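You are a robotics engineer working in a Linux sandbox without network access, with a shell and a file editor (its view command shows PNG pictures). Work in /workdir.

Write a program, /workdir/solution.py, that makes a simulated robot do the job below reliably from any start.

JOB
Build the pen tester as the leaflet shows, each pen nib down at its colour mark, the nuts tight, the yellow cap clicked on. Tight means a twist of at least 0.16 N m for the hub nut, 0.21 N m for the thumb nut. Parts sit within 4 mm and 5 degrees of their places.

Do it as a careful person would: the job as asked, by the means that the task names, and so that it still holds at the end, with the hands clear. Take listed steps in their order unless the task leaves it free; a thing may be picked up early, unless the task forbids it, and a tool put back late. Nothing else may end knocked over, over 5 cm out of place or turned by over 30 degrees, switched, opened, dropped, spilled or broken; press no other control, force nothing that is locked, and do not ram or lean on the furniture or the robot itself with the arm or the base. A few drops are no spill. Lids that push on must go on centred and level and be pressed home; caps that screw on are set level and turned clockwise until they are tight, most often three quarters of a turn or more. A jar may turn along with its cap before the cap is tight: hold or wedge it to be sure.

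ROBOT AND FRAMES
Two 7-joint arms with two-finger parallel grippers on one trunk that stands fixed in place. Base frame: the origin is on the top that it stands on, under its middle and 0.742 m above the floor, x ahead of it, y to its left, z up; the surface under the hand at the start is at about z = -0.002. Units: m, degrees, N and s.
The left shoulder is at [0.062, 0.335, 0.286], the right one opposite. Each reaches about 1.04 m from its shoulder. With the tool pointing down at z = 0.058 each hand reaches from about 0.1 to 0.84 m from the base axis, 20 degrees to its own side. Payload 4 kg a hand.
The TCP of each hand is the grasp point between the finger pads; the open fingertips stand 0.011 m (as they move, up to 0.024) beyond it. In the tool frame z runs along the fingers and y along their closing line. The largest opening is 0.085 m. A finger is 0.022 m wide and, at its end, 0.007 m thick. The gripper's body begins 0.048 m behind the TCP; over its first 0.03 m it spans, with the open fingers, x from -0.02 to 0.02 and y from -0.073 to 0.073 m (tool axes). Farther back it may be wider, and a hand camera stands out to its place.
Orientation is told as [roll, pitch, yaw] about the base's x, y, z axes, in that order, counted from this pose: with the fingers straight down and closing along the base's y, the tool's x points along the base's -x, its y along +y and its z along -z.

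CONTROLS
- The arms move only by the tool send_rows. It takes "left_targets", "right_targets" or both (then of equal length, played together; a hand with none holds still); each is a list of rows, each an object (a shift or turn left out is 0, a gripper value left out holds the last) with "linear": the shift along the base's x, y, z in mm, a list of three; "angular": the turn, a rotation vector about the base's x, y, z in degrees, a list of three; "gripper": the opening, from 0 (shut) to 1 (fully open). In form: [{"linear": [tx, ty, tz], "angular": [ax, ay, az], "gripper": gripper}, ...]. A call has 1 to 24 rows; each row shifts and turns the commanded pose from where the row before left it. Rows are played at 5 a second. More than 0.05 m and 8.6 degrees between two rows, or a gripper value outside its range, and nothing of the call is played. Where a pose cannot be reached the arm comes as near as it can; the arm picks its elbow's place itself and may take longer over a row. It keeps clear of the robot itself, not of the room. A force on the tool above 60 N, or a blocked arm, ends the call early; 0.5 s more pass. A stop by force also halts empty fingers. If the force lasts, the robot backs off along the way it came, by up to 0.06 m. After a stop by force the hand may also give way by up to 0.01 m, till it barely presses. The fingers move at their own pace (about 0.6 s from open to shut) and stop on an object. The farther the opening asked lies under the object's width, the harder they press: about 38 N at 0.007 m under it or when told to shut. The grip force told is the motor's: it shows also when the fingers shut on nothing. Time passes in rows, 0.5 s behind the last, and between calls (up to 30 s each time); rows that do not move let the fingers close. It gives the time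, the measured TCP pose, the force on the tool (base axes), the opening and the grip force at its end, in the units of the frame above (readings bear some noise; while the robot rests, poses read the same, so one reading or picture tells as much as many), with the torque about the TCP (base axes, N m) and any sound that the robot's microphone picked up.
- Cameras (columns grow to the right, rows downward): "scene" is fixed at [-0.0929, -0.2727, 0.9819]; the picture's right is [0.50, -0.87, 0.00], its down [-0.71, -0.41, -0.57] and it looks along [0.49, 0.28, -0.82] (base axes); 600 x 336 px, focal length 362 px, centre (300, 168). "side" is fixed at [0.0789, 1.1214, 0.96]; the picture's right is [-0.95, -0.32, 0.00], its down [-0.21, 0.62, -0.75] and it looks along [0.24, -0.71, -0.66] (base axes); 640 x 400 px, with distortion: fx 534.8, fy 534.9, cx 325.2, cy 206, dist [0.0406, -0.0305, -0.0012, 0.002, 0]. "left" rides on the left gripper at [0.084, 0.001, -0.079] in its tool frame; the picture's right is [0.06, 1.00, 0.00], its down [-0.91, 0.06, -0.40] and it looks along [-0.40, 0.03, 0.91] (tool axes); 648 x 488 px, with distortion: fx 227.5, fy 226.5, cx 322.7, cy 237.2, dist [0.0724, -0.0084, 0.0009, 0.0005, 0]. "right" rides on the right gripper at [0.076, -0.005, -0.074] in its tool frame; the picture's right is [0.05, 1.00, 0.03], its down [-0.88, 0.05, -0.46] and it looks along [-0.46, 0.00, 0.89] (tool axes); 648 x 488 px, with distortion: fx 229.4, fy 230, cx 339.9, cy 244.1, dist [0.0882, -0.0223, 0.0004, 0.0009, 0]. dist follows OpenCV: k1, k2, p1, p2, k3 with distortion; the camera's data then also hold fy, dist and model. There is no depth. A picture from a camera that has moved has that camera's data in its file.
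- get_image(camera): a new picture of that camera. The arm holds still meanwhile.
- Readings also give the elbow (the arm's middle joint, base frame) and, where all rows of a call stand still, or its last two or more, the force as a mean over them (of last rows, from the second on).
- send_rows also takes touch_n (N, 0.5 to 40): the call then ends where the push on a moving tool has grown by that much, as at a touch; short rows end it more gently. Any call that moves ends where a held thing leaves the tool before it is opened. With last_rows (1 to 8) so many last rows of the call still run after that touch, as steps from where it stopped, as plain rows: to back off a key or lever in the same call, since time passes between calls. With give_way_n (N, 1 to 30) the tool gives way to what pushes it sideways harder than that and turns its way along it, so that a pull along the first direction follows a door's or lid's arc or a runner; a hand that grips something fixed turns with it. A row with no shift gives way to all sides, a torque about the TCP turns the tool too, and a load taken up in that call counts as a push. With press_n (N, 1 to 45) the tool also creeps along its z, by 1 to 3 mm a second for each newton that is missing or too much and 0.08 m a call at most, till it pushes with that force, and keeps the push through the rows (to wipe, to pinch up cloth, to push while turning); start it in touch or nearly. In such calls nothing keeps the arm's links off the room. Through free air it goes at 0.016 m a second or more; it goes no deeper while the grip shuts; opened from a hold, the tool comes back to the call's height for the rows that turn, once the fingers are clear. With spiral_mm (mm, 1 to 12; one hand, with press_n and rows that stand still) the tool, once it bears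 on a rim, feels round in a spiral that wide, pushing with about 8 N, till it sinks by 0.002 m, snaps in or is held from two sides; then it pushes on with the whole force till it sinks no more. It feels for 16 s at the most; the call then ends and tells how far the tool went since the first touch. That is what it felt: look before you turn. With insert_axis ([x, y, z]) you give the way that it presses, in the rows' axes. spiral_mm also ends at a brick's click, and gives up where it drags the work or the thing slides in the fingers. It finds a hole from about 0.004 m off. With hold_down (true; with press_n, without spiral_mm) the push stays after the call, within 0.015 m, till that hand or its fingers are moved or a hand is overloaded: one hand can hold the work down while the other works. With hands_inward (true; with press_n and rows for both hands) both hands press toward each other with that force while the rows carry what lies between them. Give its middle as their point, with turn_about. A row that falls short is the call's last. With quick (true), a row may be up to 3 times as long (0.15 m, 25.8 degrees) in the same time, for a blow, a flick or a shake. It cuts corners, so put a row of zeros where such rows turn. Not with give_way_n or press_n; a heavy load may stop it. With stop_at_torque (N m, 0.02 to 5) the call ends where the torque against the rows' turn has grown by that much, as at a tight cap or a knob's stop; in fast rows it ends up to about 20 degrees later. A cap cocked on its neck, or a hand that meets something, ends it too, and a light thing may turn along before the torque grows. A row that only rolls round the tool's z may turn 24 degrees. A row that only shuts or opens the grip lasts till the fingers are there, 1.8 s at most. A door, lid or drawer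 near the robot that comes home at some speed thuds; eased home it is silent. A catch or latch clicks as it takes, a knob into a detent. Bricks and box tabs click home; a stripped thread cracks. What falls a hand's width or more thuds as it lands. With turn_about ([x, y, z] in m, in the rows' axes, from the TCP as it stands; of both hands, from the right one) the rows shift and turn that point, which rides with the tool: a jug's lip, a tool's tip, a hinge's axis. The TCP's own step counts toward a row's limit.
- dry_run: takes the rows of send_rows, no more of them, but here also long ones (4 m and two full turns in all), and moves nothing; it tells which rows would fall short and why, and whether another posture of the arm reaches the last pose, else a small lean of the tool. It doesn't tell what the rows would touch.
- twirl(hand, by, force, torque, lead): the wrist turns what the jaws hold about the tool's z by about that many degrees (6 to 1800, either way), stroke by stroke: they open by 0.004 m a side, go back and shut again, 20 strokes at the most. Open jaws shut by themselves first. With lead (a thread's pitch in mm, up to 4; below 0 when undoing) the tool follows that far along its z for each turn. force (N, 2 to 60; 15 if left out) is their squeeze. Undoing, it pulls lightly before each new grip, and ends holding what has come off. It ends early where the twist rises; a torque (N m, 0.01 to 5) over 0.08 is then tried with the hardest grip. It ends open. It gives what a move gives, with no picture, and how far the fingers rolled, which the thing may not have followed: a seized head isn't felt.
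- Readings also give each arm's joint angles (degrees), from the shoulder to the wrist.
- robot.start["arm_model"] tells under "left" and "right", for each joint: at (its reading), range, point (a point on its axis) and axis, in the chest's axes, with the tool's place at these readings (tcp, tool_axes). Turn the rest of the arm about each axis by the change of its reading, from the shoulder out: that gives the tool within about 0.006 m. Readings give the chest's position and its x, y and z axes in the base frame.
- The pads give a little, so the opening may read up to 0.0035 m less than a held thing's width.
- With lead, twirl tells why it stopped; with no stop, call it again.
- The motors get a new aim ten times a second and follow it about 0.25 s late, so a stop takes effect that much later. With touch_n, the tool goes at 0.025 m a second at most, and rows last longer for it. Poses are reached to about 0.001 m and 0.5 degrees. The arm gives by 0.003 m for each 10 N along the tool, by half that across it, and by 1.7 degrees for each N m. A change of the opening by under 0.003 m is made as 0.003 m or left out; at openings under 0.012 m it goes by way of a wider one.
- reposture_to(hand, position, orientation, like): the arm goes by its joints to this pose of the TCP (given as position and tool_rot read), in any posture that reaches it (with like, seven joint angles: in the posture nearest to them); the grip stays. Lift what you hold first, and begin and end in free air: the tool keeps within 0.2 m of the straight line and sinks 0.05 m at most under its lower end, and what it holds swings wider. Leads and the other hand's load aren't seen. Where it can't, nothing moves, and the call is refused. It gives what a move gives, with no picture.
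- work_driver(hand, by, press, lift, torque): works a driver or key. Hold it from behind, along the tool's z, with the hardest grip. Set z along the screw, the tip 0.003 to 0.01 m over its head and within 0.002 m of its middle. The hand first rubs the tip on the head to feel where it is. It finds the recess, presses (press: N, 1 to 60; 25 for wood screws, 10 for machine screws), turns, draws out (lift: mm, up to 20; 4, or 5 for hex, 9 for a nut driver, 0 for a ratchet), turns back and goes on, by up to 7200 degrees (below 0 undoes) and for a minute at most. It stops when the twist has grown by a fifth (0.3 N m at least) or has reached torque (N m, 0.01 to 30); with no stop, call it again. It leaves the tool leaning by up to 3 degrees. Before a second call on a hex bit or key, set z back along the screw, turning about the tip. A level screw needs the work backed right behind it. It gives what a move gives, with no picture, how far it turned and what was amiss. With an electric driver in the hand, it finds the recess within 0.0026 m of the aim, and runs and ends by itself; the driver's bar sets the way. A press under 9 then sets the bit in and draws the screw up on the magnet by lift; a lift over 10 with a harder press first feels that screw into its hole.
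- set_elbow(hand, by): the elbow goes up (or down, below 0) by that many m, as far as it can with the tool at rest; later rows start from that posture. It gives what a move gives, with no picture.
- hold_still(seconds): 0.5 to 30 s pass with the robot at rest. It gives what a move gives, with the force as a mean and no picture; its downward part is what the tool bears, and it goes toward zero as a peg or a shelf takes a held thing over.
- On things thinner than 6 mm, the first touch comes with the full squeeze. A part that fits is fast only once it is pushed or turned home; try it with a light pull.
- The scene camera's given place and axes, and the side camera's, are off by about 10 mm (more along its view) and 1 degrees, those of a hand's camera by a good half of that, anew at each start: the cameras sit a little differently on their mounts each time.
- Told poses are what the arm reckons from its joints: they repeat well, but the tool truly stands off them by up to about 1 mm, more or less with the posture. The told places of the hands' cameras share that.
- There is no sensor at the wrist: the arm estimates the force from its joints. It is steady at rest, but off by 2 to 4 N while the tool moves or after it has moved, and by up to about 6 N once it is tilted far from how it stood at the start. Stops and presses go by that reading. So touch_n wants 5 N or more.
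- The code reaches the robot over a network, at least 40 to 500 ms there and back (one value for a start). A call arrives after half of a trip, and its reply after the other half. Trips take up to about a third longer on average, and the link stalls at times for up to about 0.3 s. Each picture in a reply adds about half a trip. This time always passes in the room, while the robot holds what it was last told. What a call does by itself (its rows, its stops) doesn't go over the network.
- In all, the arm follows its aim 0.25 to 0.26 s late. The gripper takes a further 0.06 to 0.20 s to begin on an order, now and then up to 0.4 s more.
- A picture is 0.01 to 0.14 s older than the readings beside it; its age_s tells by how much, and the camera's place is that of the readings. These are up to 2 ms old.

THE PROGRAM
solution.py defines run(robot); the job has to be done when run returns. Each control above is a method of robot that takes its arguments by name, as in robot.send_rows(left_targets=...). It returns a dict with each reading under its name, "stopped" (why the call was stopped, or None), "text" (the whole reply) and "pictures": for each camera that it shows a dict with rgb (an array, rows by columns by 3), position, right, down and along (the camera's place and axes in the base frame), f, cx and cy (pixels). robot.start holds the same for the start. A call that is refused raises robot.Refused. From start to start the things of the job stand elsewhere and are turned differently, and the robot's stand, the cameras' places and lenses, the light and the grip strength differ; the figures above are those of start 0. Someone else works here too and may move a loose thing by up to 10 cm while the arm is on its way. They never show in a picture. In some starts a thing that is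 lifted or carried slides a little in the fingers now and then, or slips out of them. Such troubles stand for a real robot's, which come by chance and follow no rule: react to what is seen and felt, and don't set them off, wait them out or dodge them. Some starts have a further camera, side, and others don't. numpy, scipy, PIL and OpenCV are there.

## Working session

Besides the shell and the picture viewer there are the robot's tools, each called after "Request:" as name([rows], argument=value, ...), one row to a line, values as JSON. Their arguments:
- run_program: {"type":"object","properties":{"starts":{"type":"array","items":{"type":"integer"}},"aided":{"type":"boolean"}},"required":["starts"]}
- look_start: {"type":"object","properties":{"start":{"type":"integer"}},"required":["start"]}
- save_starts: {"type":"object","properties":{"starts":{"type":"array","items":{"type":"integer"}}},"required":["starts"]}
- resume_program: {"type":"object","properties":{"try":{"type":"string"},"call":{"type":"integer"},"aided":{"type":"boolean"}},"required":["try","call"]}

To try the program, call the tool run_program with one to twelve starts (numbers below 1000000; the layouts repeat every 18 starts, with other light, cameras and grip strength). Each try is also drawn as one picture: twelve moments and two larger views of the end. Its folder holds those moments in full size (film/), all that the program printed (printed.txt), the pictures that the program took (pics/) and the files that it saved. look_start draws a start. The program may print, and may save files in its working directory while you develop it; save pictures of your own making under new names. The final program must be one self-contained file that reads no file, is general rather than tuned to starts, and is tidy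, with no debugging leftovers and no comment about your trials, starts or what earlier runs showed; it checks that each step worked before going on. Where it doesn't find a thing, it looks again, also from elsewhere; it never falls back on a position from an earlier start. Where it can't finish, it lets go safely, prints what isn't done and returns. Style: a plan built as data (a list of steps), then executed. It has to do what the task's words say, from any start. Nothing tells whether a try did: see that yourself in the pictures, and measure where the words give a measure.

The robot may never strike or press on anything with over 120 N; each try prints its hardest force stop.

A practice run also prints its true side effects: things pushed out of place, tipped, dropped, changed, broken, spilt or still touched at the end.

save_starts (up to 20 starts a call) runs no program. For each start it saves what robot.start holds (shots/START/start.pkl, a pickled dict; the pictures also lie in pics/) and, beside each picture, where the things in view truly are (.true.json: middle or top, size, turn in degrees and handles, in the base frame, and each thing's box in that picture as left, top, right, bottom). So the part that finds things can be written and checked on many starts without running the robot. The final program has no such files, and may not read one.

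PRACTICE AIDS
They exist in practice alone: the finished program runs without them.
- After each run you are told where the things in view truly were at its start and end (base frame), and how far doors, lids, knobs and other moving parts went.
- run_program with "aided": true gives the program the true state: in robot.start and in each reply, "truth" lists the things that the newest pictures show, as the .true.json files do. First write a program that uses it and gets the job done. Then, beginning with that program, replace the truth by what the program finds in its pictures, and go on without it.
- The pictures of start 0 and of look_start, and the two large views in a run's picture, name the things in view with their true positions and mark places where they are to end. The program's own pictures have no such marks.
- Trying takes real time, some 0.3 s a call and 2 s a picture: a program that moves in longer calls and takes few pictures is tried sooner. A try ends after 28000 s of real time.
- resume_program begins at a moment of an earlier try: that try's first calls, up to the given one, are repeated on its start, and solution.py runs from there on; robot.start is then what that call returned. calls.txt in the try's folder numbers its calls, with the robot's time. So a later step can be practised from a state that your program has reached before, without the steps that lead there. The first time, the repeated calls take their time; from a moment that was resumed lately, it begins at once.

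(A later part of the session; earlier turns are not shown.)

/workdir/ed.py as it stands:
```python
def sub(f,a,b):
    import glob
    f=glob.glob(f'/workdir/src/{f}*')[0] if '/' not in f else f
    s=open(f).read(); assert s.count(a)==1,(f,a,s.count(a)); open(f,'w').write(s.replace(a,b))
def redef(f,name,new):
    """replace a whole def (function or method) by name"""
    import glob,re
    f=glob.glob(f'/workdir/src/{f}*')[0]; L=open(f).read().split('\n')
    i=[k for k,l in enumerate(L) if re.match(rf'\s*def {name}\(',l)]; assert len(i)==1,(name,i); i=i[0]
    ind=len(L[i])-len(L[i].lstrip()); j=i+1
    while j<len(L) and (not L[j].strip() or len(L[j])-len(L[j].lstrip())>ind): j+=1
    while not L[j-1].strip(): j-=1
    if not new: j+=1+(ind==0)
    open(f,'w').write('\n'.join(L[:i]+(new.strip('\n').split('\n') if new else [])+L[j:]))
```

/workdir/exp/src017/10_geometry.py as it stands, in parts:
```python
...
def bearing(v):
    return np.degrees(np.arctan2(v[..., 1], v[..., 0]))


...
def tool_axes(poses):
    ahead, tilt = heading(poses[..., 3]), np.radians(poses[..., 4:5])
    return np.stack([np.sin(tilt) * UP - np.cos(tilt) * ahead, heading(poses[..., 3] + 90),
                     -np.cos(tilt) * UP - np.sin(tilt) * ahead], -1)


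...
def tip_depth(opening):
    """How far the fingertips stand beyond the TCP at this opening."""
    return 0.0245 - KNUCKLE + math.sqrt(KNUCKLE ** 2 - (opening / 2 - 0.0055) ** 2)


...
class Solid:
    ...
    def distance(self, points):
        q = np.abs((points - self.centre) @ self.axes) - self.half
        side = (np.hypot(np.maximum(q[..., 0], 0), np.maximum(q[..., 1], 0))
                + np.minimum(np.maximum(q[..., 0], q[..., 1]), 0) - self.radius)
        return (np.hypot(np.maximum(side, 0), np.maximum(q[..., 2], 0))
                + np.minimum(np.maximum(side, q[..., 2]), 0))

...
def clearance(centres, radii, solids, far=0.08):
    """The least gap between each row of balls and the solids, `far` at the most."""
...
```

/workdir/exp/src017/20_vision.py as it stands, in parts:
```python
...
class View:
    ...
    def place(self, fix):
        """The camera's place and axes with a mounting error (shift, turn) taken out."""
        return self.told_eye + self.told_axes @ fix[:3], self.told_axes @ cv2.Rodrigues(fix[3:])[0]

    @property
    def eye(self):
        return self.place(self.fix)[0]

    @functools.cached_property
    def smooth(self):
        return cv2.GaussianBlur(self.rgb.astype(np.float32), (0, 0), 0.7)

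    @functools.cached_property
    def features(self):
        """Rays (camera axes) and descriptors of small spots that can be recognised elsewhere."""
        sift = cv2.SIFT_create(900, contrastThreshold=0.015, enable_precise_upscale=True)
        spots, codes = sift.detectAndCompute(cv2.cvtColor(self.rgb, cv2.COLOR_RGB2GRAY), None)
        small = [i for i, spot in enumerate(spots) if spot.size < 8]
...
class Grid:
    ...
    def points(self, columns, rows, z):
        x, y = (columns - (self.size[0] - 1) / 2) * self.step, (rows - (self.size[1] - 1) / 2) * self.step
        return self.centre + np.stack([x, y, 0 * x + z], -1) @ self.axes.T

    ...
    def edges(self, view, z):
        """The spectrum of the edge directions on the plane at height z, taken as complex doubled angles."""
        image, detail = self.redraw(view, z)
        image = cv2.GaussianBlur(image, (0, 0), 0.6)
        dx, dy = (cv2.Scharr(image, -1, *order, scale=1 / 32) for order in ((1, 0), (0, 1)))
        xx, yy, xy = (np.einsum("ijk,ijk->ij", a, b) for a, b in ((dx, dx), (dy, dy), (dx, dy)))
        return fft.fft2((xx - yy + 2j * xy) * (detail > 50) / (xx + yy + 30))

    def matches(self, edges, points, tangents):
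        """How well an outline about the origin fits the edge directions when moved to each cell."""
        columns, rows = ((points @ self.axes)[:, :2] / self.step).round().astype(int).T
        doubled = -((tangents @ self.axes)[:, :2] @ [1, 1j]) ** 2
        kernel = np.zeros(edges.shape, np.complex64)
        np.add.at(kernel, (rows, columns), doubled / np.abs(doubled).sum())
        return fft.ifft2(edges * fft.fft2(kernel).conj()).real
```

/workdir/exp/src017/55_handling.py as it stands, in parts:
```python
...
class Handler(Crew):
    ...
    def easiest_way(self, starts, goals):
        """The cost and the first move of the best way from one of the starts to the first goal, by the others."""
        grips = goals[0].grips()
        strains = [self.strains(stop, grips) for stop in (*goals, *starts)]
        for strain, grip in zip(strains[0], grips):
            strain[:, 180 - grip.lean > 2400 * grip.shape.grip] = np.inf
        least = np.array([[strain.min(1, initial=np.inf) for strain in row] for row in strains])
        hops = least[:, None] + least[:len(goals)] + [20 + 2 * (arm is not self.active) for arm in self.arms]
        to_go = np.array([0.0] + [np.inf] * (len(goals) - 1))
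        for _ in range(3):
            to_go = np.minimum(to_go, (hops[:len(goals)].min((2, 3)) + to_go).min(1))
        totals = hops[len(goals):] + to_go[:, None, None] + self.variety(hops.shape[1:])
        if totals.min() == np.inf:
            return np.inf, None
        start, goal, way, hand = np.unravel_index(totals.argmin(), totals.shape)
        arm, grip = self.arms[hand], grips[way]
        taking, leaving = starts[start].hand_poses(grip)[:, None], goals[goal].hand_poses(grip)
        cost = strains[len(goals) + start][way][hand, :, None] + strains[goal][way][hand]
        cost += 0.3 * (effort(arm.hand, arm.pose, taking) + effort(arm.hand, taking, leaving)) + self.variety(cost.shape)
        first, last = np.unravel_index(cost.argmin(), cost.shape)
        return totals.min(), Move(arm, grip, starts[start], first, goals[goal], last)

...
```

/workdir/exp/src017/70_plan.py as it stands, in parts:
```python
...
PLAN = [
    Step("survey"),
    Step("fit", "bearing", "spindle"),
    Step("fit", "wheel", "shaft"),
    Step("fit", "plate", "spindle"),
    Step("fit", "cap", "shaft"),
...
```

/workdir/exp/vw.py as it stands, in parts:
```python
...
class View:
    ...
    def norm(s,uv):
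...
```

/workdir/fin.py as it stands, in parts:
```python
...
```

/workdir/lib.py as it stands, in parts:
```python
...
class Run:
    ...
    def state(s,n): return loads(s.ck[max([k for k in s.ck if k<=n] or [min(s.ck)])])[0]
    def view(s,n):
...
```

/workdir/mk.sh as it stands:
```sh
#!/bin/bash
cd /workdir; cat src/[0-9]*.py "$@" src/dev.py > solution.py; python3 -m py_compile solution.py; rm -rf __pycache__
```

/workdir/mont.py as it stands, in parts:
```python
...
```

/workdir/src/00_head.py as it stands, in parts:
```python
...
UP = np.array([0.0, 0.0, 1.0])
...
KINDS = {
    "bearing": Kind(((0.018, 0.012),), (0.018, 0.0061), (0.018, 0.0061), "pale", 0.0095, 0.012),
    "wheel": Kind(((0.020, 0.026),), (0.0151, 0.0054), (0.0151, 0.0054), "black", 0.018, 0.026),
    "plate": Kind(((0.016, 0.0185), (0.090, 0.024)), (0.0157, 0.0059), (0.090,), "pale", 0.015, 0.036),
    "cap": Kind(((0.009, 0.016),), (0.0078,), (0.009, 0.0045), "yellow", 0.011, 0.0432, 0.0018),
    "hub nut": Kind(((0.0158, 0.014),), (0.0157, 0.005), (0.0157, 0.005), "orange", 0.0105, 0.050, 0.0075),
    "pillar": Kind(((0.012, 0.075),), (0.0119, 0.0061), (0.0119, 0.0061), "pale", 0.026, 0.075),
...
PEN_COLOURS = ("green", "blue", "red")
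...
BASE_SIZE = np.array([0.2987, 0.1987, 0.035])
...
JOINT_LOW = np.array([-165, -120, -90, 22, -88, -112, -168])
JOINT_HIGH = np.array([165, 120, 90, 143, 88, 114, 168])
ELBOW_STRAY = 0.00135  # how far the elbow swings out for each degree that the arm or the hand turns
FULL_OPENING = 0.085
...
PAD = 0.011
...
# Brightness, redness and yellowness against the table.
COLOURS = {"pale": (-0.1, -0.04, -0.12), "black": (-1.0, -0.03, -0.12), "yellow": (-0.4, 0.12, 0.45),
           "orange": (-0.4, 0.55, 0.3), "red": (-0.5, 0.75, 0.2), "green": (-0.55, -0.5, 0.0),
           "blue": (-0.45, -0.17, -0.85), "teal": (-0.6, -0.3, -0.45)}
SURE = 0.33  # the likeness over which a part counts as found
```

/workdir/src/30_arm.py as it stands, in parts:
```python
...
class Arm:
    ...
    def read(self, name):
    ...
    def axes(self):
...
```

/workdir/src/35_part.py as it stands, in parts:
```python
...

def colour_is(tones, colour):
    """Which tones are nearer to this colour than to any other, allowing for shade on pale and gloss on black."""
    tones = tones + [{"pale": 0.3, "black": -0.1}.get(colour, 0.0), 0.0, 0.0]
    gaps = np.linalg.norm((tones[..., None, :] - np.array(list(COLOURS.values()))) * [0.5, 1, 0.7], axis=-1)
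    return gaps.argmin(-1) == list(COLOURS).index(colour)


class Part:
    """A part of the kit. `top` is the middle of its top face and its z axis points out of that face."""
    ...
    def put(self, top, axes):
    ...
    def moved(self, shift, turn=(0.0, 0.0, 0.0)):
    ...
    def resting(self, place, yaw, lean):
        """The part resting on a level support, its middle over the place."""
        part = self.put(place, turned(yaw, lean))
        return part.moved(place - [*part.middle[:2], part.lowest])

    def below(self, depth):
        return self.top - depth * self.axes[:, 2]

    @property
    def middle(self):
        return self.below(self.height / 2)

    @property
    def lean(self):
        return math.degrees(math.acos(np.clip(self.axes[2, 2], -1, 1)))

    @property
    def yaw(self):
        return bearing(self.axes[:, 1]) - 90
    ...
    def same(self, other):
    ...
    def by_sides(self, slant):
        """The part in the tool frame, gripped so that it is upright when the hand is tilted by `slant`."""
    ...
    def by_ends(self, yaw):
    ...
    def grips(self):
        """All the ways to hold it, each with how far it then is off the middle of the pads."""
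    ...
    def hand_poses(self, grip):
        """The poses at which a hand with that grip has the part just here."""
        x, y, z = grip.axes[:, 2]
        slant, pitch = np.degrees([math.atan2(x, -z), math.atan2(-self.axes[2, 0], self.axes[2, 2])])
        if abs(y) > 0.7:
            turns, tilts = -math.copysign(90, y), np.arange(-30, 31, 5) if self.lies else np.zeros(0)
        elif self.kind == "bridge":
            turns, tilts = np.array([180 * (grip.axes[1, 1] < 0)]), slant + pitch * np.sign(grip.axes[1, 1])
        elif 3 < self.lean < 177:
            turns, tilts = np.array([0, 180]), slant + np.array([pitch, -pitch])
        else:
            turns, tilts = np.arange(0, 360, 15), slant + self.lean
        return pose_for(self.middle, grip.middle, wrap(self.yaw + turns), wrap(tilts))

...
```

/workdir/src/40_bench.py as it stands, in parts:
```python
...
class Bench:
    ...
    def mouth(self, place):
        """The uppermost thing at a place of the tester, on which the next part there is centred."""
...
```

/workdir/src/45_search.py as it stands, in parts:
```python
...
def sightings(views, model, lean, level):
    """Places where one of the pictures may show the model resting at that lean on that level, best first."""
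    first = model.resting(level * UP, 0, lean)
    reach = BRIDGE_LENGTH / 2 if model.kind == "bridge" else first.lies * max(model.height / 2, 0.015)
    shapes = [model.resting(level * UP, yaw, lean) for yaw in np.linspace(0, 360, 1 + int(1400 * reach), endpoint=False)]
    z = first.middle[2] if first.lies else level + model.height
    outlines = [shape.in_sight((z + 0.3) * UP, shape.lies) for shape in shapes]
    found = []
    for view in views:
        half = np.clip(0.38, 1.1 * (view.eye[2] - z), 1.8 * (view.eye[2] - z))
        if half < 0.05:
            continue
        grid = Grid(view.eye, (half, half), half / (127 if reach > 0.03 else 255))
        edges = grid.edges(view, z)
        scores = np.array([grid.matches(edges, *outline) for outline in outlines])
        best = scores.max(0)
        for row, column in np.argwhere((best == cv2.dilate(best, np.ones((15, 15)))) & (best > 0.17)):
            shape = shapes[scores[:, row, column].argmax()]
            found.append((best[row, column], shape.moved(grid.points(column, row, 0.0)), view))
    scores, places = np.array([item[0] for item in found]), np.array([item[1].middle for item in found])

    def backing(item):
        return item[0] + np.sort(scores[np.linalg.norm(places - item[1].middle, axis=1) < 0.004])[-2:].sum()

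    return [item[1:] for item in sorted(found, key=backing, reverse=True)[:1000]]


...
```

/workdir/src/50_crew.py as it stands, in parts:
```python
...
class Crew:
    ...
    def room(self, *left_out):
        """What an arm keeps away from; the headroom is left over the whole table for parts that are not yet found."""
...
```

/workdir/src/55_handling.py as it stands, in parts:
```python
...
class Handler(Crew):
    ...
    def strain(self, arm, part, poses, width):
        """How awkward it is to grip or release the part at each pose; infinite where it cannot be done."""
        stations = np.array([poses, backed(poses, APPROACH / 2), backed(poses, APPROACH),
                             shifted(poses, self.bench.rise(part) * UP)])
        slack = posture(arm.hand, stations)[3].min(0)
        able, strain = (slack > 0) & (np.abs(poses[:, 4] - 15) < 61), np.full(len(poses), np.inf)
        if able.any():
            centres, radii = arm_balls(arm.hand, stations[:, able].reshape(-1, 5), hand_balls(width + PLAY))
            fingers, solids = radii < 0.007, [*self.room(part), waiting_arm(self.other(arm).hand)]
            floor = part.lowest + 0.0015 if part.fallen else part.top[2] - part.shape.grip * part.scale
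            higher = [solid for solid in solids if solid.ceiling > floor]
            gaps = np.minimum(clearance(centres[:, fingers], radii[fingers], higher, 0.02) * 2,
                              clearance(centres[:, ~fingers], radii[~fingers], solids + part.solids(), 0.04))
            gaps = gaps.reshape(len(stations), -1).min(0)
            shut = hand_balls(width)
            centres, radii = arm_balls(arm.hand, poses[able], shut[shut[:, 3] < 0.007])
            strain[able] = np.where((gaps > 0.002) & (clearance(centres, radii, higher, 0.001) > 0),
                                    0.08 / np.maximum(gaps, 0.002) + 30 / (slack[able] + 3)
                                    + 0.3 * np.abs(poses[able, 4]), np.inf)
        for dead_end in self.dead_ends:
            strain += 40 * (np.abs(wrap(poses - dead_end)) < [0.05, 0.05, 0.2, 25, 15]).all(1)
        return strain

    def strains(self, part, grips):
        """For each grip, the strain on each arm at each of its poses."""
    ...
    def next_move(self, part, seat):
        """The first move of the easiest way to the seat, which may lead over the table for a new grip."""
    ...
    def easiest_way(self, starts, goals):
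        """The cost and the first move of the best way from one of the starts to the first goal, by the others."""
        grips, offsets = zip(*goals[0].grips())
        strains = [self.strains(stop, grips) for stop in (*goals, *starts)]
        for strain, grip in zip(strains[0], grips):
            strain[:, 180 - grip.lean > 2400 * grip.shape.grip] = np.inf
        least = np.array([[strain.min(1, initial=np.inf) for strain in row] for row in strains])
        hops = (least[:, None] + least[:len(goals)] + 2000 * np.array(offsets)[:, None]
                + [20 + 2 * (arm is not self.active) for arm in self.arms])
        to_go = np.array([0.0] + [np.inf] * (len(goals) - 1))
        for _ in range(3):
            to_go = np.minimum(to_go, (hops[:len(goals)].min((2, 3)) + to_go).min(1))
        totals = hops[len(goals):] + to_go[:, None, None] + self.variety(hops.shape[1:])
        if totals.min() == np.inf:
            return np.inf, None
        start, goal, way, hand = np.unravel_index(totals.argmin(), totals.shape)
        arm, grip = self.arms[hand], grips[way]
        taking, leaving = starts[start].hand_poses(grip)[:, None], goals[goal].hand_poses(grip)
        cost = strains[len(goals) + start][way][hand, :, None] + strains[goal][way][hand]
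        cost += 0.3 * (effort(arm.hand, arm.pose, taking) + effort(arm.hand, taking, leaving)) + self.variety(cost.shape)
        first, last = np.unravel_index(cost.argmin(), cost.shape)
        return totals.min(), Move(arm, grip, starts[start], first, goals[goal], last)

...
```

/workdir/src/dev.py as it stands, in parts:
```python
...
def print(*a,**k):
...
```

```bash
cd /workdir && cat > t25.py <<'E'
from lib import *
d,n,name=sys.argv[1:4]
R=Run(d); b=R.state(int(n)); B=b.bench; b.dead_ends=[]
p=[p for p in B.loose if p.name==name][0]; S=b.room(p)
print(p.middle,p.radius,[(i,round(float(s.distance(p.middle))*1000,1)) for i,s in enumerate(S) if s.distance(p.middle)<0.06],(p.middle-B.origin)@B.axes,BASE_SIZE*B.scale/2, bearing(B.axes[:,0]))
G=p.grips(); st=b.strains(p,[g for g,_ in G])
o=sorted((float(s.min()),round(g.lean),off,np.unravel_index(s.argmin(),s.shape)[0],p.hand_poses(g)[s.min(0).argmin()][3:].round().tolist()) for s,(g,off) in zip(st,G) if s.size and np.isfinite(s.min()))
print(len(o),[(round(x[0]),x[2],b.arms[x[3]].hand,x[4]) for x in o[:8]])
E
python3 t25.py 020_start78 182 cap; python3 t25.py 020_start78 110 cap; python3 t25.py 020_start87 190 cap;  python3 t25.py 020_start87 100 cap; grep ===== runs/020_start87/log.txt | head -5 | cut -c1-90
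```

```text
[0.2653 0.4212 0.0032] 0.00862389403705093 [(3, 8.9), (27, 42.5), (28, 43.5), (53, 7.7)] [-0.1335 -0.1041 -0.0259] [0.1431 0.0952 0.0168] -95.1072087862043
0 []
[0.2653 0.4212 0.0032] 0.00862389403705093 [(3, 8.9), (30, 42.5), (31, 43.5), (53, 7.7)] [-0.1335 -0.1041 -0.0259] [0.1431 0.0952 0.0168] -95.1072087862043
0 []
[ 0.1394 -0.3077  0.004 ] 0.008341137221821523 [(3, 45.5), (22, 30.5), (23, 26.4), (53, 7.4)] [ 0.1137 -0.1376 -0.0251] [0.1384 0.0921 0.0162] -98.33833447431262
11 [(14, 0, 'left', [-165.0, -20.0]), (17, 0, 'left', [-150.0, -25.0]), (26, 0, 'left', [90.0, 45.0]), (28, 0, 'left', [90.0, 50.0]), (28, 0, 'left', [15.0, 35.0]), (29, 0, 'right', [-90.0, -45.0]), (29, 0, 'left', [90.0, 40.0]), (31, 0, 'left', [90.0, 55.0])]
[ 0.1394 -0.3077  0.004 ] 0.008341137221821523 [(3, 45.5), (22, 30.5), (23, 26.4), (53, 7.4)] [ 0.1137 -0.1376 -0.0251] [0.1384 0.0921 0.0162] -98.33833447431262
13 [(14, 0, 'left', [-165.0, -20.0]), (17, 0, 'left', [-135.0, -25.0]), (20, 0, 'left', [-150.0, -30.0]), (25, 0, 'left', [30.0, 35.0]), (26, 0, 'left', [-165.0, -35.0]), (26, 0, 'left', [90.0, 45.0]), (28, 0, 'left', [90.0, 50.0]), (29, 0, 'right', [-90.0, -45.0])]
===== Step(action='survey', part=None, place=None) try 0 call 0
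===== Step(action='fit', part='bearing', place='spindle') try 0 call 112
===== Step(action='fit', part='wheel', place='shaft') try 0 call 137
===== Step(action='fit', part='plate', place='spindle') try 0 call 162
===== Step(action='fit', part='cap', place='shaft') try 0 call 188
```

```bash
cd /workdir && python3 - <<'E'
import pickle,json,glob,re,numpy as np
s=pickle.load(open('shots/6/start.pkl','rb'))
m=s['arm_model']['left']; print([j['range'] for j in (m['joints'] if 'joints' in m else m)])
for n in (6,24,15,33):
    T={}
    for f in glob.glob(f'shots/{n}/**/*.true.json',recursive=True):
        J=json.load(open(f))
        for t in (J if isinstance(J,list) else J['things']):
            if t['name']=='shaft cap': T=t
    print(n,T.get('centre'),T.get('size'))
Q=np.array([m.split(',') for f in glob.glob('runs/0[12]*/log.txt') for m in re.findall(r' q\[([-\d, ]*)\]',open(f).read()) if m.count(',')==6],int); print(Q.min(0),Q.max(0))
E
for r in 018_start42 020_start78; do grep -A6 "part='cap', place='shaft') try 0" runs/$r/log.txt | grep -E "MOVE|total" | head -2;grep "   base \[" runs/$r/log.txt | cut -c1-80; done
python3 - <<'E'
# tilt of first picks in normal runs, by kind
import re,glob,collections
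D=collections.defaultdict(list)
for f in sorted(glob.glob('/workdir/runs/01[5-9]*/log.txt')+glob.glob('/workdir/runs/020*/log.txt')):
    t=open(f).read()
    for m in re.finditer(r"part='([^']*)', place='[^']*'\) try 0 call \d+\n   move total (\S+)\n   MOVE \w+ \[([^\]]*)\]",t):
        D[m[1].split()[-1]].append((abs(round(float(m[3].split()[4]))),round(float(m[2]))))
for k,v in D.items(): print(k,sorted(collections.Counter(x[0] for x in v).items()),sorted(x[1] for x in v)[-5:])
E
```

```text
   move total 59.4
   MOVE left [  0.2618   0.4228   0.0272 -15.      10.    ] 0 [  0.2816   0.2062   0.0886 -65.5097  10.    ] 0
   base [0.3571 0.2795 0.0288] -95.50967525693876 0.9574496520574294 -0.00474523
   move total inf
   move total inf
   base [0.3571 0.279  0.0291] -95.1072087862043 0.9582104485612145 -0.004471866
bearing [(0, 42), (10, 3), (15, 2)] [39, 39, 40, 41, 41]
wheel [(0, 36), (5, 2), (10, 7), (15, 1)] [40, 40, 41, 41, 41]
plate [(0, 26), (5, 6), (10, 5), (15, 8)] [41, 41, 41, 41, 41]
cap [(0, 24), (5, 3), (10, 5), (15, 2), (20, 5), (35, 1), (60, 1)] [45, 45, 59, 111, 125]
nut [(0, 92), (5, 15), (10, 2), (20, 2), (25, 2), (65, 1)] [42, 44, 44, 45, 66]
pillar [(0, 71), (5, 1), (10, 2), (45, 2)] [40, 42, 56, 56, 82]
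bridge [(0, 28), (5, 3), (10, 2), (15, 5)] [40, 40, 45, 45, 64]
bush [(0, 75), (5, 13), (10, 3), (15, 10), (25, 5), (35, 1), (60, 1), (65, 2)] [72, 79, 104, 107, 119]
pen [(0, 105), (1, 1), (2, 1), (5, 1), (15, 1)] [32, 32, 32, 35, 39]
weight [(0, 78), (5, 9), (10, 3), (15, 2), (20, 2), (35, 1), (50, 2), (55, 2)] [55, 57, 61, 112, 116]Traceback (most recent call last):
  File "<stdin>", line 3, in <module>
TypeError: string indices must be integers, not 'str'
```

```bash
cd /workdir && python3 - <<'E'
import pickle,json,glob,re,numpy as np
s=pickle.load(open('shots/6/start.pkl','rb'))
print(re.findall(r"'range': (\[[^\]]*\])",str(s['arm_model']['left'])))
for n in (6,24,15,33):
    T={}
    for f in glob.glob(f'shots/{n}/**/*.true.json',recursive=True):
        J=json.load(open(f))
        for t in (J if isinstance(J,list) else J['things']):
            if t['name']=='shaft cap': T=t
    print(n,T.get('centre'),T.get('size'))
Q=np.array([m.split(',') for f in glob.glob('runs/0[12]*/log.txt') for m in re.findall(r' q\[([-\d, ]*)\]',open(f).read()) if m.count(',')==6],int); print(Q.min(0),Q.max(0))
# all cap picks
for f in sorted(glob.glob('/workdir/runs/01[3-9]*/log.txt')+glob.glob('/workdir/runs/020*/log.txt')):
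    t=open(f).read()
    for m in re.finditer(r"'fit', part='cap', place='[^']*'\) try 0 call \d+\n   move total (\S+)\n   MOVE (\w+) \[([^\]]*)\](.*?)=====",t,re.S):
        p=[float(x) for x in m[3].split()]
        if abs(p[4])>=15: print(f[14:25],m[1],m[2],p,re.findall(r'\[0\.0\] .*( w\S+)',m[4])[:1],re.findall('shaft: (.*)',m[4]))
E
python3 - <<'E'
from lib import *
R=Run('020_start87'); 
for n in (196,198,204,206):
    if n in R.files: print(n,[(t['centre'],t['tilt']) for t in R.view(n).truth if t['name']=='shaft cap'])
print([(x[1],x[3].top) for x in R.notes if x[2].kind=='cap'],R.state(190).bench.level)
E
```

```text
['[[-175.0, 175.0]']
6 [0.265, 0.422, 0.003] [0.017, 0.017, 0.015]
24 [0.265, 0.422, 0.003] [0.017, 0.017, 0.015]
15 [0.139, -0.307, 0.004] [0.017, 0.017, 0.015]
33 [0.139, -0.307, 0.004] [0.017, 0.017, 0.015]
[-175  -88 -163   21 -176 -118 -176] [176 102 157 144 176 118 176]
014_start33 44.7 left [0.1499, -0.3037, 0.0273, -165.0, -20.0] [' w0.0168'] []
015_start33 45.1 left [0.1498, -0.3038, 0.0279, -165.0, -20.0] [' w0.0168'] []
017_start42 111.4 left [0.2472, 0.4313, 0.0217, 150.0, 60.0] [] ['there is no clear way for the arm']
017_start44 40.0 left [0.1246, -0.0124, 0.0254, -180.0, -15.0] [' w0.0184'] []
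017_start47 42.6 right [0.408, -0.3518, 0.0269, 120.0, -20.0] [' w0.0192'] []
018_start51 45.3 left [0.1505, -0.3045, 0.0276, -165.0, -20.0] [' w0.0168'] ['the cap slipped out of the fingers']
019_start62 40.0 left [0.1248, -0.0124, 0.0257, -180.0, -15.0] [' w0.0179'] ['the cap slipped out of the fingers']
019_start65 42.8 right [0.4083, -0.3511, 0.0268, 120.0, -20.0] [' w0.0191'] []
020_start72 124.9 left [0.2066, 0.1646, 0.026, 60.0, -35.0] [] ['the cap is the other way round']
020_start87 45.2 left [0.1513, -0.3045, 0.0279, -165.0, -20.0] [' w0.0'] ['the fingers did not get hold of the cap']
196 [([0.139, -0.307, 0.004], 0)]
198 [([0.139, -0.307, 0.004], 0)]
206 [([0.125, -0.317, 0.004], 0)]
[(196, array([ 0.1393, -0.3077,  0.0114])), (198, array([ 0.1395, -0.3077,  0.0114])), (212, array([ 0.1259, -0.3172,  0.0114])), (214, array([ 0.126 , -0.317 ,  0.0114]))] -0.003372262680499956
```

```bash
cd /workdir && cp -r src exp/src020 && python3 - <<'E'
from ed import *
sub('20','''    @functools.cached_property
    def smooth(self):''','''    @property
    @functools.lru_cache(maxsize=12)
    def smooth(self):''')
sub('45','''        scores = np.array([grid.matches(edges, *outline) for outline in outlines])
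        best = scores.max(0)
''','''        best, which = np.zeros(edges.shape, np.float32), np.zeros(edges.shape, int)
        for number, outline in enumerate(outlines):
            score = grid.matches(edges, *outline)
            which[score > best], best = number, np.maximum(best, score)
''')
sub('45','''            shape = shapes[scores[:, row, column].argmax()]
            found.append((best[row, column], shape.moved(grid.points(column, row, 0.0)), view))''','''            found.append((best[row, column], shapes[which[row, column]].moved(grid.points(column, row, 0.0)), view))''')
sub('00','''COLOURS = {"pale": (-0.1, -0.04, -0.12), "black": (-1.0, -0.03, -0.12), "yellow": (-0.4, 0.12, 0.45),
           "orange": (-0.4, 0.55, 0.3), "red": (-0.5, 0.75, 0.2), "green": (-0.55, -0.5, 0.0),
           "blue": (-0.45, -0.17, -0.85), "teal": (-0.6, -0.3, -0.45)}''',
'''COLOURS = {"pale": (-0.1, -0.04, -0.12), "black": (-1.1, -0.04, -0.15), "yellow": (-0.4, 0.14, 0.7),
           "red": (-0.55, 0.62, 0.45), "green": (-0.55, -0.5, 0.0), "blue": (-0.5, -0.15, -0.87),
           "teal": (-0.6, -0.3, -0.45)}''')
sub('00','(0.0157, 0.005), "orange"','(0.0157, 0.005), "red"')
redef('35','colour_is','''
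def colour_is(tones, colour):
    """Which tones are nearer to this colour than to any other, with the benefit of the doubt. Orange counts as red."""
    tones = 0.8 * tones + 0.2 * np.array(COLOURS[colour]) + [0.12 * (colour == "pale"), 0.0, 0.0]
    gaps = [np.linalg.norm((tones - other) * [0.5, 1, 0.7], axis=-1) for other in COLOURS.values()]
    return np.argmin(gaps, 0) == list(COLOURS).index(colour)
''')
sub('00','[165, 120, 90, 143, 88','[165, 120, 90, 143.5, 88')
redef('35','grips','''
    def bite(self):
        """For a part in the tool frame: how far inside the pads' edges it bears on them."""
        line = np.linspace(self.below(0.001), self.below(self.sections[0][2] - 0.001), 40)
        inside = np.minimum(tip_depth(self.width) - line[:, 2], PAD - np.abs(line[:, 0])).max()
        return inside + 0.3 * self.radius * (abs(self.axes[1, 2]) > 0.7 or self.kind == "bridge")

    def grips(self):
        """All the ways to hold it."""
        grips = [self.by_sides(slant) for slant in range(-180, 180, 5)]
        if self.kind == "bridge":
            return grips + [grip.put(grip.top, grip.axes * [-1, -1, 1]) for grip in grips]
        offsets = (0, -0.004, 0.004, -0.007, 0.007)
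        grips = [grip.moved(off * grip.axes[:, 0]) for grip in grips for off in offsets
                 if not off or abs(grip.axes[0, 2]) < 0.6]
        if self.height < FULL_OPENING - 0.003:
            grips += [self.by_ends(yaw).moved([off, 0, 0]) for yaw in (-90, 90) for off in offsets]
        return [grip for grip in grips if grip.bite() > 0.002]
''')
sub('55','''        grips, offsets = zip(*goals[0].grips())
''','''        grips = goals[0].grips()
        looseness = np.array([(1000 * max(0.0, 0.008 - grip.bite())) ** 2 for grip in grips])
''')
sub('55','2000 * np.array(offsets)[:, None]','looseness[:, None]')
sub('55','''        able, strain = (slack > 0) & (np.abs(poses[:, 4] - 15) < 61), np.full(len(poses), np.inf)
''','''        tips = poses[:, 2] - np.abs(tool_axes(poses)[:, 2]) @ [PAD, 0, tip_depth(width)]
        able = (slack > 0) & (np.abs(poses[:, 4] - 15) < 61) & (tips > part.lowest + 0.0012)
        strain = np.full(len(poses), np.inf)
''')
sub('55','radii[fingers], higher, 0.02) * 2,','radii[fingers] - 0.0008, higher, 0.02) * 2,')
sub('55','(clearance(centres, radii, higher, 0.001) > 0)','(clearance(centres, radii, higher, 0.001) > -0.0004)')
sub('35','np.arange(0, 360, 15), slant + self.lean','np.arange(0, 360, 10), slant + self.lean')
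E
python3 - <<'E'
from lib import *
import re
D=pickle.load(open('cache/tones.pkl','rb'))
for c,L in D.items():
    a=np.array([x[2] for x in L]); print(c,{k:round(float(colour_is(a,k).mean()),2) for k in COLOURS if colour_is(a,k).any()})
for t in ([0,0,0],[-.4,0,.05],[-.7,0,.05],[-.3,0.03,0.15]): print(t,[k for k in COLOURS if colour_is(np.array(t),k)])
M=[[np.array(x.split(','),float) for x in re.findall(r'array\(\[([^\]]*)\]',l)] for f in glob.glob('runs/0[12]*/log.txt') for l in open(f) if l.startswith('   marks')]
M=np.array([m for m in M if len(m)==3]); print(M.shape,{k:colour_is(M,k).mean(0) for k in PEN_COLOURS})
for k in KINDS:
    if KINDS[k].grip:
        p=Part(k if k!='pen' else 'red pen',0.93,[0,0,0]); print(k,len(p.grips()),[round(1000*p.by_sides(s).bite(),1).item() for s in (0,10,15,20,30,45,60,70,75,90,110,120,140,160,180)])
E
python3 t26.py
```

```text
pale {'pale': 1.0, 'black': 0.01, 'teal': 0.04}
black {'pale': 0.17, 'black': 0.99, 'teal': 0.18}
yellow {'pale': 0.02, 'yellow': 0.99}
orange {'pale': 0.04, 'yellow': 0.02, 'red': 1.0}
green {'pale': 0.13, 'black': 0.08, 'green': 0.97, 'teal': 0.03}
blue {'blue': 1.0, 'teal': 0.07}
red {'pale': 0.03, 'red': 0.97}
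[0, 0, 0] ['pale']
[-0.4, 0, 0.05] ['pale']
[-0.7, 0, 0.05] ['pale', 'black']
[-0.3, 0.03, 0.15] ['pale']
(39, 3, 3) {'green': array([0., 0., 1.]), 'blue': array([0., 1., 0.]), 'red': array([1., 0., 0.])}
bearing 182 [7.8, 5.8, 4.8, 4.7, 3.8, 3.7, 5.6, 5.5, 10.6, 10.9, 5.3, 5.6, 3.4, 4.6, 7.7]
wheel 202 [11.0, 9.3, 8.6, 10.0, 9.5, 9.1, 9.4, 10.1, 10.6, 10.7, 10.1, 9.5, 9.0, 10.1, 11.0]
plate 202 [11.0, 9.3, 8.6, 9.5, 8.1, 7.3, 8.1, 9.5, 10.4, 10.8, 9.7, 8.5, 7.9, 10.0, 11.0]
cap 144 [9.2, 7.2, 6.2, 3.8, 1.7, 0.0, 0.6, 2.1, 5.1, 6.4, 2.8, 1.7, 2.0, 4.9, 11.0]
hub nut 190 [8.8, 6.8, 5.7, 5.5, 4.4, 4.2, 5.8, 6.5, 10.4, 10.9, 7.2, 6.2, 4.6, 6.2, 9.5]
pillar 186 [11.0, 9.1, 8.4, 6.8, 6.2, 6.0, 6.5, 7.1, 7.2, 9.2, 7.0, 6.3, 5.9, 6.9, 11.0]
bridge 144 [14.0, 12.0, 11.0, 10.9, 9.9, 9.9, 11.8, 11.6, 16.7, 17.0, 11.5, 11.7, 9.5, 10.7, 13.8]
thumb nut 186 [8.8, 6.8, 5.7, 5.2, 3.9, 3.5, 5.0, 6.8, 9.6, 10.9, 7.2, 5.4, 4.0, 5.9, 9.5]
bush 150 [6.4, 4.5, 3.5, 3.1, 2.0, 2.0, 4.0, 4.5, 9.7, 10.9, 3.9, 3.7, 1.3, 2.5, 5.8]
pen 160 [11.0, 9.1, 8.3, 4.0, 3.6, 3.7, 3.5, 4.2, 4.0, 5.3, 3.8, 3.1, 3.0, 3.8, 11.0]
weight 202 [11.0, 9.3, 8.6, 8.6, 8.0, 7.7, 7.9, 8.5, 8.9, 10.7, 8.5, 8.0, 7.8, 8.5, 11.0]
import 91 0.5
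35 149 0.9
bench 303 3.5
cal 312 8.9
0 320 52.6
```

```bash
cd /workdir && python3 - <<'E'
from ed import *
sub('35','''        grips = [grip.moved(off * grip.axes[:, 0]) for grip in grips for off in offsets
                 if not off or abs(grip.axes[0, 2]) < 0.6]
''','''        pairs = [(grip, grip.moved(off * grip.axes[:, 0])) for grip in grips for off in offsets[1:]]
        grips += [aside for grip, aside in pairs if abs(grip.axes[0, 2]) < 0.2 or aside.bite() > grip.bite() + 0.0012]
''')
E
cat > t27.py <<'E'
"""replay the planning of recorded moves"""
from lib import *
import re,io,contextlib
lim=float(sys.argv[1]); tot=0; T=[]
for d in sorted(sum((glob.glob(f'runs/{a}*') for a in sys.argv[2:]),[])):
    if not os.path.exists(d+'/notes.pkl'): continue
    R=Run(d[5:]); n=0; out=[]; seen_=set()
    for l in open(d+'/log.txt'):
        if l.startswith('  #'): n=int(l.split()[0][1:])
        elif l.startswith('====='): st=re.findall(r"'([^']*)'",l)
        elif l.startswith('   move total') and float(l.split()[-1])>lim and n not in seen_:
            seen_.add(n); old=float(l.split()[-1]); b=R.state(n); B=b.bench; b.tries=0; b.dead_ends=[]; b.headroom=0
            N=[x for x in R.notes if x[0]=='locate' and n<x[1]<n+25 and x[2].name==st[1]]
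            p=N[0][2] if N else [p for p in B.loose if p.name==st[1]][0]; p=Part(p.name,p.scale,p.top,p.axes)
            B.loose=[q for q in B.loose if q.name!=p.name or (sum(s.part==p.name for s in PLAN)>2 and not q.fallen and not q.same(p))]+[p]
            seat=Part(st[1],B.scale,[*B.mouth(st[2]).top[:2],B.origin[2]],B.axes); seat=seat.moved((seat.shape.seat*B.scale+seat.shape.proud)*UP)
            f=io.StringIO(); t=time.process_time()
            with contextlib.redirect_stdout(f): m=b.next_move(p,seat)
            T.append(time.process_time()-t)
            out.append(f"{p.kind}{round(p.lean)} {old:.0f}>{float(f.getvalue().split()[-1]):.0f}"+(f" t{m.start.hand_poses(m.grip)[m.first][4]:.0f} b{1000*m.grip.bite():.0f} {'S' if m.goal is seat else round(m.goal.lean)}" if m else ''))
    if out: print(d[5:],'; '.join(out))
print('cpu',np.percentile(T,[0,50,100]).round(1))
E
timeout 560 python3 t27.py 42 020 018_start42 > view/o1.txt & timeout 560 python3 t27.py 55 019_start58 019_start59 019_start62 > view/o2.txt; wait; cat view/o1.txt view/o2.txt
```

```text
018_start42 wheel90 87>86 t-30 b9 0; cap0 59>58 t10 b5 S; cap90 96>138 t-30 b5 90; cap180 124>176 t-35 b3 90; cap90 67>92 t65 b3 S; bush180 132>inf; bush80 64>82 t65 b4 S; bush80 98>113 t10 b7 80; bush80 100>110 t15 b7 80; bush80 133>128 t-15 b7 80; bush80 59>76 t65 b4 S; bush180 119>inf; bush80 58>76 t65 b4 S; bush180 121>inf; bush80 60>77 t65 b4 S; pen90 72>93 t-30 b3 S; pen90 80>100 t-30 b3 S; pen90 85>108 t-0 b6 90; pen90 55>74 t55 b4 S; pen90 inf>153 t15 b4 90; pen90 121>105 t-30 b3 S; pen90 55>72 t55 b4 S; pen90 inf>inf; weight90 102>91 t5 b8 90
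020_start72 cap180 125>165 t-30 b4 90
020_start76 hub nut0 44>48 t-20 b6 S; bush0 47>67 t-15 b4 S
020_start77 bush0 71>79 t-20 b6 0
020_start78 cap0 inf>71 t10 b5 S
020_start84 bush0 51>68 t-15 b4 S
020_start87 cap0 45>49 t-20 b6 S; cap0 88>62 t-25 b6 S; cap90 inf>inf
cpu [ 0.5  6.7 11.1]
019_start58 pillar90 60>61 t45 b7 S; pillar90 59>60 t-30 b7 S; pillar90 58>60 t-30 b7 S; bush180 118>185 t-35 b2 80; bush80 58>75 t65 b4 S; bush80 83>94 t-20 b5 0; bush80 80>91 t-20 b5 0; bush80 58>76 t65 b4 S
019_start59 cap90 84>112 t-0 b7 90; cap180 125>150 t-30 b5 90; cap180 126>150 t-30 b5 90; cap180 124>150 t-30 b5 90; cap180 125>150 t-30 b5 90; cap90 68>82 t65 b4 S; thumb nut0 inf>28 t0 b10 S; thumb nut90 inf>inf; thumb nut90 inf>inf; bush0 72>79 t-25 b5 0; bush180 120>158 t-45 b3 80; bush80 59>70 t65 b4 S; pen90 78>91 t-30 b4 S; pen90 inf>inf; pen90 inf>146 t-10 b5 90; pen90 110>126 t-0 b6 90; pen90 inf>inf; pen90 inf>88 t-30 b4 S; pen90 81>94 t-30 b4 S; pen90 77>90 t-30 b4 S; pen90 105>102 t50 b4 S; pen90 81>90 t45 b4 S; pen90 73>85 t50 b4 S; weight90 56>55 t50 b9 S; weight90 100>85 t0 b8 90; weight90 112>107 t20 b10 90; weight90 56>55 t50 b9 S; weight90 111>95 t-20 b8 90; weight90 56>55 t50 b9 S; weight180 118>117 t-40 b9 90; weight180 114>113 t-40 b9 90; weight180 116>113 t-40 b9 90; weight180 115>113 t-40 b9 90
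019_start62 cap90 93>110 t-0 b7 90; cap90 67>83 t65 b4 S; pillar90 89>88 t0 b10 90; pillar90 56>57 t45 b7 S; bush80 85>98 t-10 b5 0; bush80 79>89 t-20 b5 0; bush80 86>96 t-10 b5 0; bush80 59>73 t65 b4 S; pen90 109>127 t0 b6 90; pen90 56>69 t-30 b4 S
cpu [ 0.4  8.1 11.7]
```

```bash
cd /workdir && python3 - <<'E'
from ed import *
sub('35','if grip.bite() > 0.002]','if grip.bite() > 0.001]')
E
./mk.sh; python3 fin.py 020_start72 020_start73 020_start74 020_start75 020_start76 020_start77 020_start82 020_start84 2>&1 | cut -c1-200
```

```text
020_start72 bea 1.2/0 whe 1.2/0 pla 1.2/0 cap 1.2/0 pil 3.1/0 0.9/0 bri 1.0/0 bus 0.8/0 1.6/0 1.1/0 pen 0.5/0 1.6/1 1.1/2 wei 1.4/0 2.6/1 1.9/2
020_start73 bea 0.9/0 whe 0.8/0 pla 0.9/0 cap 0.8/0 pil 1.3/0 1.0/0 bri 0.9/0 bus 1.3/0 0.2/0 1.1/0 pen 1.3/2 0.2/0 1.2/1 wei 3.3/2 1.2/0 1.9/1
020_start74 bea 1.0/0 whe 1.2/0 pla 1.0/0 cap 1.2/0 pil 1.2/0 0.6/0 bri 0.2/0 bus 0.6/0 1.4/0 0.8/0 pen 0.6/1 1.5/0 0.8/2 wei 2.6/1 2.1/0 2.6/2
020_start75 bea 1.0/0 whe 1.0/0 pla 0.8/0 cap 1.0/0 pil 1.8/0 0.6/0 bri 1.0/0 bus 1.1/0 1.2/0 1.0/0 pen 1.1/2 2.0/0 1.4/1 wei 3.9/2 2.0/0 1.9/1
020_start76 bea 0.3/0 whe 0.9/0 pla 0.3/0 cap 0.9/0 pil 1.4/0 0.6/0 bri 1.2/0 bus 0.6/0 1.5/0 0.9/0 pen 1.6/1 0.5/1 0.1/2 wei 1.8/1 1.0/1 2.1/2
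020_start77 bea 0.5/0 whe 1.0/0 pla 0.9/0 cap 1.2/0 pil 1.4/0 0.5/0 bri 0.9/0 bus 1.3/0 1.3/0 0.6/0 pen 1.3/1 2.2/1 1.5/1 wei 2.6/1 2.7/1 1.9/1
020_start82 bea 0.7/0 whe 1.0/0 pla 0.7/0 cap 0.9/0 pil 0.4/0 0.5/0 bri 0.7/0 bus 1.0/0 1.1/0 0.4/0 pen 1.0/0 1.1/0 0.4/1 wei 0.7/0 2.0/0 1.2/1
020_start84 bea 1.3/0 whe 0.9/0 pla 0.3/0 cap 0.5/0 pil 0.9/0 0.4/0 bri 0.7/0 bus 0.9/0 0.7/0 1.1/0 pen 0.9/1 1.5/0 1.1/0 wei 1.8/1 1.5/0 1.8/0
```

Request:
run_program(starts=[78,87,89,79], aided=true)

```text
start 78: the program ran to its end; ended at 1902 s after 959 calls; force stops 0; side effects: none; picture: runs/021_start78/film.png
truly, at the start (base frame, m): drive wheel middle [0.541, -0.032, 0.008], turned -72.0 degrees; thrust bearing middle [0.453, -0.158, 0.001], turned -9.0 degrees; test plate middle [0.07, 0.523, 0.007], turned 6.0 degrees; pillar middle [0.359, -0.099, 0.032], turned 14.0 degrees; pillar middle [0.409, -0.247, 0.032], turned 112.0 degrees; pen bridge middle [0.156, 0.01, 0.001], turned -108.0 degrees; guide bush middle [0.277, 0.057, 0.012], turned 48.0 degrees; test pen middle [0.502, 0.587, 0.066], turned -95.0 degrees; pen weight middle [0.37, 0.739, 0.007], turned 127.0 degrees; guide bush middle [0.295, 0.669, 0.012], turned 115.0 degrees; test pen middle [0.497, 0.534, 0.066], turned -95.0 degrees; pen weight middle [0.454, 0.103, 0.007], turned 115.0 degrees; guide bush middle [0.224, 0.386, 0.012], turned -180.0 degrees; test pen middle [0.507, 0.639, 0.066], turned -95.0 degrees; pen weight middle [0.363, -0.206, 0.007], turned -94.0 degrees; shaft cap middle [0.265, 0.422, 0.003], turned 93.0 degrees
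truly, at the end (base frame, m): drive wheel middle [0.282, 0.204, 0.042], turned -7.0 degrees; thrust bearing middle [0.357, 0.279, 0.035], turned 46.0 degrees; test plate middle [0.357, 0.279, 0.052], turned -29.0 degrees; pillar middle [0.368, 0.398, 0.065], turned 139.0 degrees; pillar middle [0.346, 0.16, 0.065], turned 76.0 degrees; pen bridge middle [0.357, 0.279, 0.107], turned -95.0 degrees; guide bush middle [0.352, 0.223, 0.106], turned 93.0 degrees; test pen middle [0.364, 0.353, 0.112], turned -129.0 degrees; pen weight middle [0.363, 0.316, 0.176], turned 101.0 degrees; guide bush middle [0.364, 0.354, 0.106], turned -89.0 degrees; test pen middle [0.361, 0.317, 0.112], turned -149.0 degrees; pen weight middle [0.351, 0.221, 0.176], turned 149.0 degrees; guide bush middle [0.361, 0.317, 0.106], turned -154.0 degrees; test pen middle [0.352, 0.223, 0.112], turned 179.0 degrees; pen weight middle [0.365, 0.353, 0.176], turned -80.0 degrees; shaft cap middle [0.283, 0.204, 0.063], turned 30.0 degrees
#166 fit plate at the spindle: the plate is no longer where it was
#545 tighten thumb nut at the right stud: the thumb nut is not all the way down
#582 tighten thumb nut at the right stud: the thumb nut is not all the way down
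#618 tighten thumb nut at the right stud: the thumb nut is not all the way down
#650 tighten thumb nut at the right stud: the thumb nut is not all the way down
#736 fit bush at the blue mark: the bush is no longer where it was
#763 fit bush at the blue mark: the arm was stopped on its way
#815 fit bush at the red mark: the bush did not go down to its place
BUILT
real 1884 cpu 175

start 87: the program ran to its end; ended at 1700 s after 764 calls; force stops 0; side effects: none; picture: runs/021_start87/film.png
truly, at the start (base frame, m): drive wheel middle [0.186, -0.061, 0.009], turned 85.0 degrees; thrust bearing middle [0.268, -0.446, 0.002], turned 77.0 degrees; test plate middle [0.231, 0.153, 0.008], turned -76.0 degrees; pillar middle [0.401, -0.337, 0.031], turned -42.0 degrees; pillar middle [0.3, -0.392, 0.031], turned 109.0 degrees; pen bridge middle [0.04, -0.528, 0.002], turned -136.0 degrees; guide bush middle [0.409, -0.435, 0.012], turned -115.0 degrees; test pen middle [0.452, 0.085, 0.065], turned -98.0 degrees; pen weight middle [0.385, 0.251, 0.008], turned -154.0 degrees; guide bush middle [0.155, -0.515, 0.012], turned -127.0 degrees; test pen middle [0.445, 0.034, 0.065], turned -98.0 degrees; pen weight middle [0.408, -0.259, 0.008], turned 41.0 degrees; guide bush middle [0.332, 0.272, 0.012], turned 4.0 degrees; test pen middle [0.46, 0.135, 0.065], turned -98.0 degrees; pen weight middle [0.327, -0.747, 0.008], turned -163.0 degrees; shaft cap middle [0.139, -0.307, 0.004], turned 49.0 degrees
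truly, at the end (base frame, m): drive wheel middle [0.215, -0.284, 0.041], turned 46.0 degrees; thrust bearing middle [0.291, -0.215, 0.035], turned 180.0 degrees; test plate middle [0.291, -0.215, 0.051], turned -164.0 degrees; pillar middle [0.308, -0.1, 0.064], turned -30.0 degrees; pillar middle [0.274, -0.33, 0.064], turned 140.0 degrees; pen bridge middle [0.291, -0.214, 0.104], turned -98.0 degrees; guide bush middle [0.283, -0.268, 0.103], turned -53.0 degrees; test pen middle [0.301, -0.143, 0.109], turned -96.0 degrees; pen weight middle [0.297, -0.179, 0.171], turned 148.0 degrees; guide bush middle [0.296, -0.178, 0.103], turned -37.0 degrees; test pen middle [0.296, -0.178, 0.109], turned -146.0 degrees; pen weight middle [0.281, -0.269, 0.171], turned 13.0 degrees; guide bush middle [0.301, -0.143, 0.103], turned -95.0 degrees; test pen middle [0.283, -0.268, 0.109], turned -137.0 degrees; pen weight middle [0.301, -0.145, 0.171], turned -70.0 degrees; shaft cap middle [0.215, -0.284, 0.061], turned 91.0 degrees
BUILT
real 1511 cpu 119

start 89: the program ran to its end; ended at 1634 s after 743 calls; force stops 0; side effects: none; picture: runs/021_start89/film.png
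truly, at the start (base frame, m): drive wheel middle [0.523, -0.32, 0.005], turned 169.0 degrees; thrust bearing middle [0.555, -0.75, -0.003], turned -165.0 degrees; test plate middle [0.261, 0.138, 0.004], turned -162.0 degrees; pillar middle [0.535, -0.579, 0.031], turned 167.0 degrees; pillar middle [0.369, -0.806, 0.031], turned -45.0 degrees; pen bridge middle [0.19, -0.681, -0.003], turned -124.0 degrees; guide bush middle [0.202, -0.158, 0.009], turned 91.0 degrees; test pen middle [0.417, 0.082, 0.069], turned -78.0 degrees; pen weight middle [0.128, 0.012, 0.004], turned -71.0 degrees; guide bush middle [0.175, -0.32, 0.009], turned 64.0 degrees; test pen middle [0.43, 0.025, 0.069], turned -78.0 degrees; pen weight middle [0.416, -0.666, 0.004], turned 20.0 degrees; guide bush middle [0.496, -0.157, 0.009], turned -153.0 degrees; test pen middle [0.404, 0.139, 0.069], turned -78.0 degrees; pen weight middle [0.156, -0.406, 0.004], turned -61.0 degrees; shaft cap middle [0.207, -0.239, -0.001], turned -95.0 degrees
truly, at the end (base frame, m): drive wheel middle [0.319, -0.36, 0.042], turned -168.0 degrees; thrust bearing middle [0.372, -0.255, 0.035], turned -72.0 degrees; test plate middle [0.372, -0.254, 0.054], turned 121.0 degrees; pillar middle [0.344, -0.124, 0.068], turned -109.0 degrees; pillar middle [0.401, -0.385, 0.068], turned 47.0 degrees; pen bridge middle [0.372, -0.254, 0.114], turned -77.0 degrees; guide bush middle [0.362, -0.213, 0.113], turned 73.0 degrees; test pen middle [0.354, -0.173, 0.121], turned -136.0 degrees; pen weight middle [0.361, -0.212, 0.192], turned 41.0 degrees; guide bush middle [0.354, -0.173, 0.113], turned -51.0 degrees; test pen middle [0.362, -0.212, 0.121], turned -125.0 degrees; pen weight middle [0.354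, -0.171, 0.192], turned 84.0 degrees; guide bush middle [0.385, -0.315, 0.113], turned -131.0 degrees; test pen middle [0.385, -0.315, 0.121], turned -95.0 degrees; pen weight middle [0.384, -0.313, 0.192], turned 2.0 degrees; shaft cap middle [0.319, -0.36, 0.065], turned -132.0 degrees
BUILT
real 1467 cpu 96

start 79: the program ran to its end; ended at 1519 s after 708 calls; force stops 0; side effects: none; picture: runs/021_start79/film.png
truly, at the start (base frame, m): drive wheel middle [0.468, 0.088, 0.013], turned 165.0 degrees; thrust bearing middle [0.206, -0.445, 0.005], turned -178.0 degrees; test plate middle [0.26, 0.309, 0.012], turned 93.0 degrees; pillar middle [0.516, -0.18, 0.038], turned 33.0 degrees; pillar middle [0.426, -0.202, 0.038], turned -30.0 degrees; pen bridge middle [0.095, -0.205, 0.005], turned -12.0 degrees; guide bush middle [0.461, 0.161, 0.017], turned 136.0 degrees; test pen middle [0.447, 0.354, 0.076], turned -92.0 degrees; pen weight middle [0.581, 0.382, 0.012], turned -114.0 degrees; guide bush middle [0.08, 0.509, 0.017], turned -129.0 degrees; test pen middle [0.445, 0.296, 0.076], turned -92.0 degrees; pen weight middle [0.464, -0.099, 0.012], turned 49.0 degrees; guide bush middle [0.105, 0.017, 0.017], turned -124.0 degrees; test pen middle [0.449, 0.411, 0.076], turned -92.0 degrees; pen weight middle [0.426, -0.454, 0.012], turned 159.0 degrees; shaft cap middle [0.402, -0.303, 0.007], turned 154.0 degrees
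truly, at the end (base frame, m): drive wheel middle [0.248, -0.049, 0.049], turned -167.0 degrees; test plate middle [0.324, 0.038, 0.061], turned 33.0 degrees; pillar middle [0.32, -0.092, 0.075], turned -29.0 degrees; pillar middle [0.327, 0.169, 0.075], turned 58.0 degrees; pen bridge middle [0.323, 0.039, 0.12], turned -92.0 degrees; guide bush middle [0.322, -0.023, 0.119], turned 83.0 degrees; test pen middle [0.325, 0.12, 0.126], turned -133.0 degrees; pen weight middle [0.323, 0.079, 0.195], turned -116.0 degrees; guide bush middle [0.325, 0.121, 0.119], turned 60.0 degrees; test pen middle [0.324, 0.08, 0.126], turned -164.0 degrees; pen weight middle [0.323, -0.022, 0.195], turned 17.0 degrees; guide bush middle [0.324, 0.08, 0.119], turned -136.0 degrees; test pen middle [0.322, -0.022, 0.126], turned -94.0 degrees; pen weight middle [0.324, 0.119, 0.195], turned -73.0 degrees; shaft cap middle [0.248, -0.049, 0.072], turned -163.0 degrees; thumb nut middle [0.327, 0.169, 0.133], turned -60.0 degrees
BUILT
real 1408 cpu 100
```

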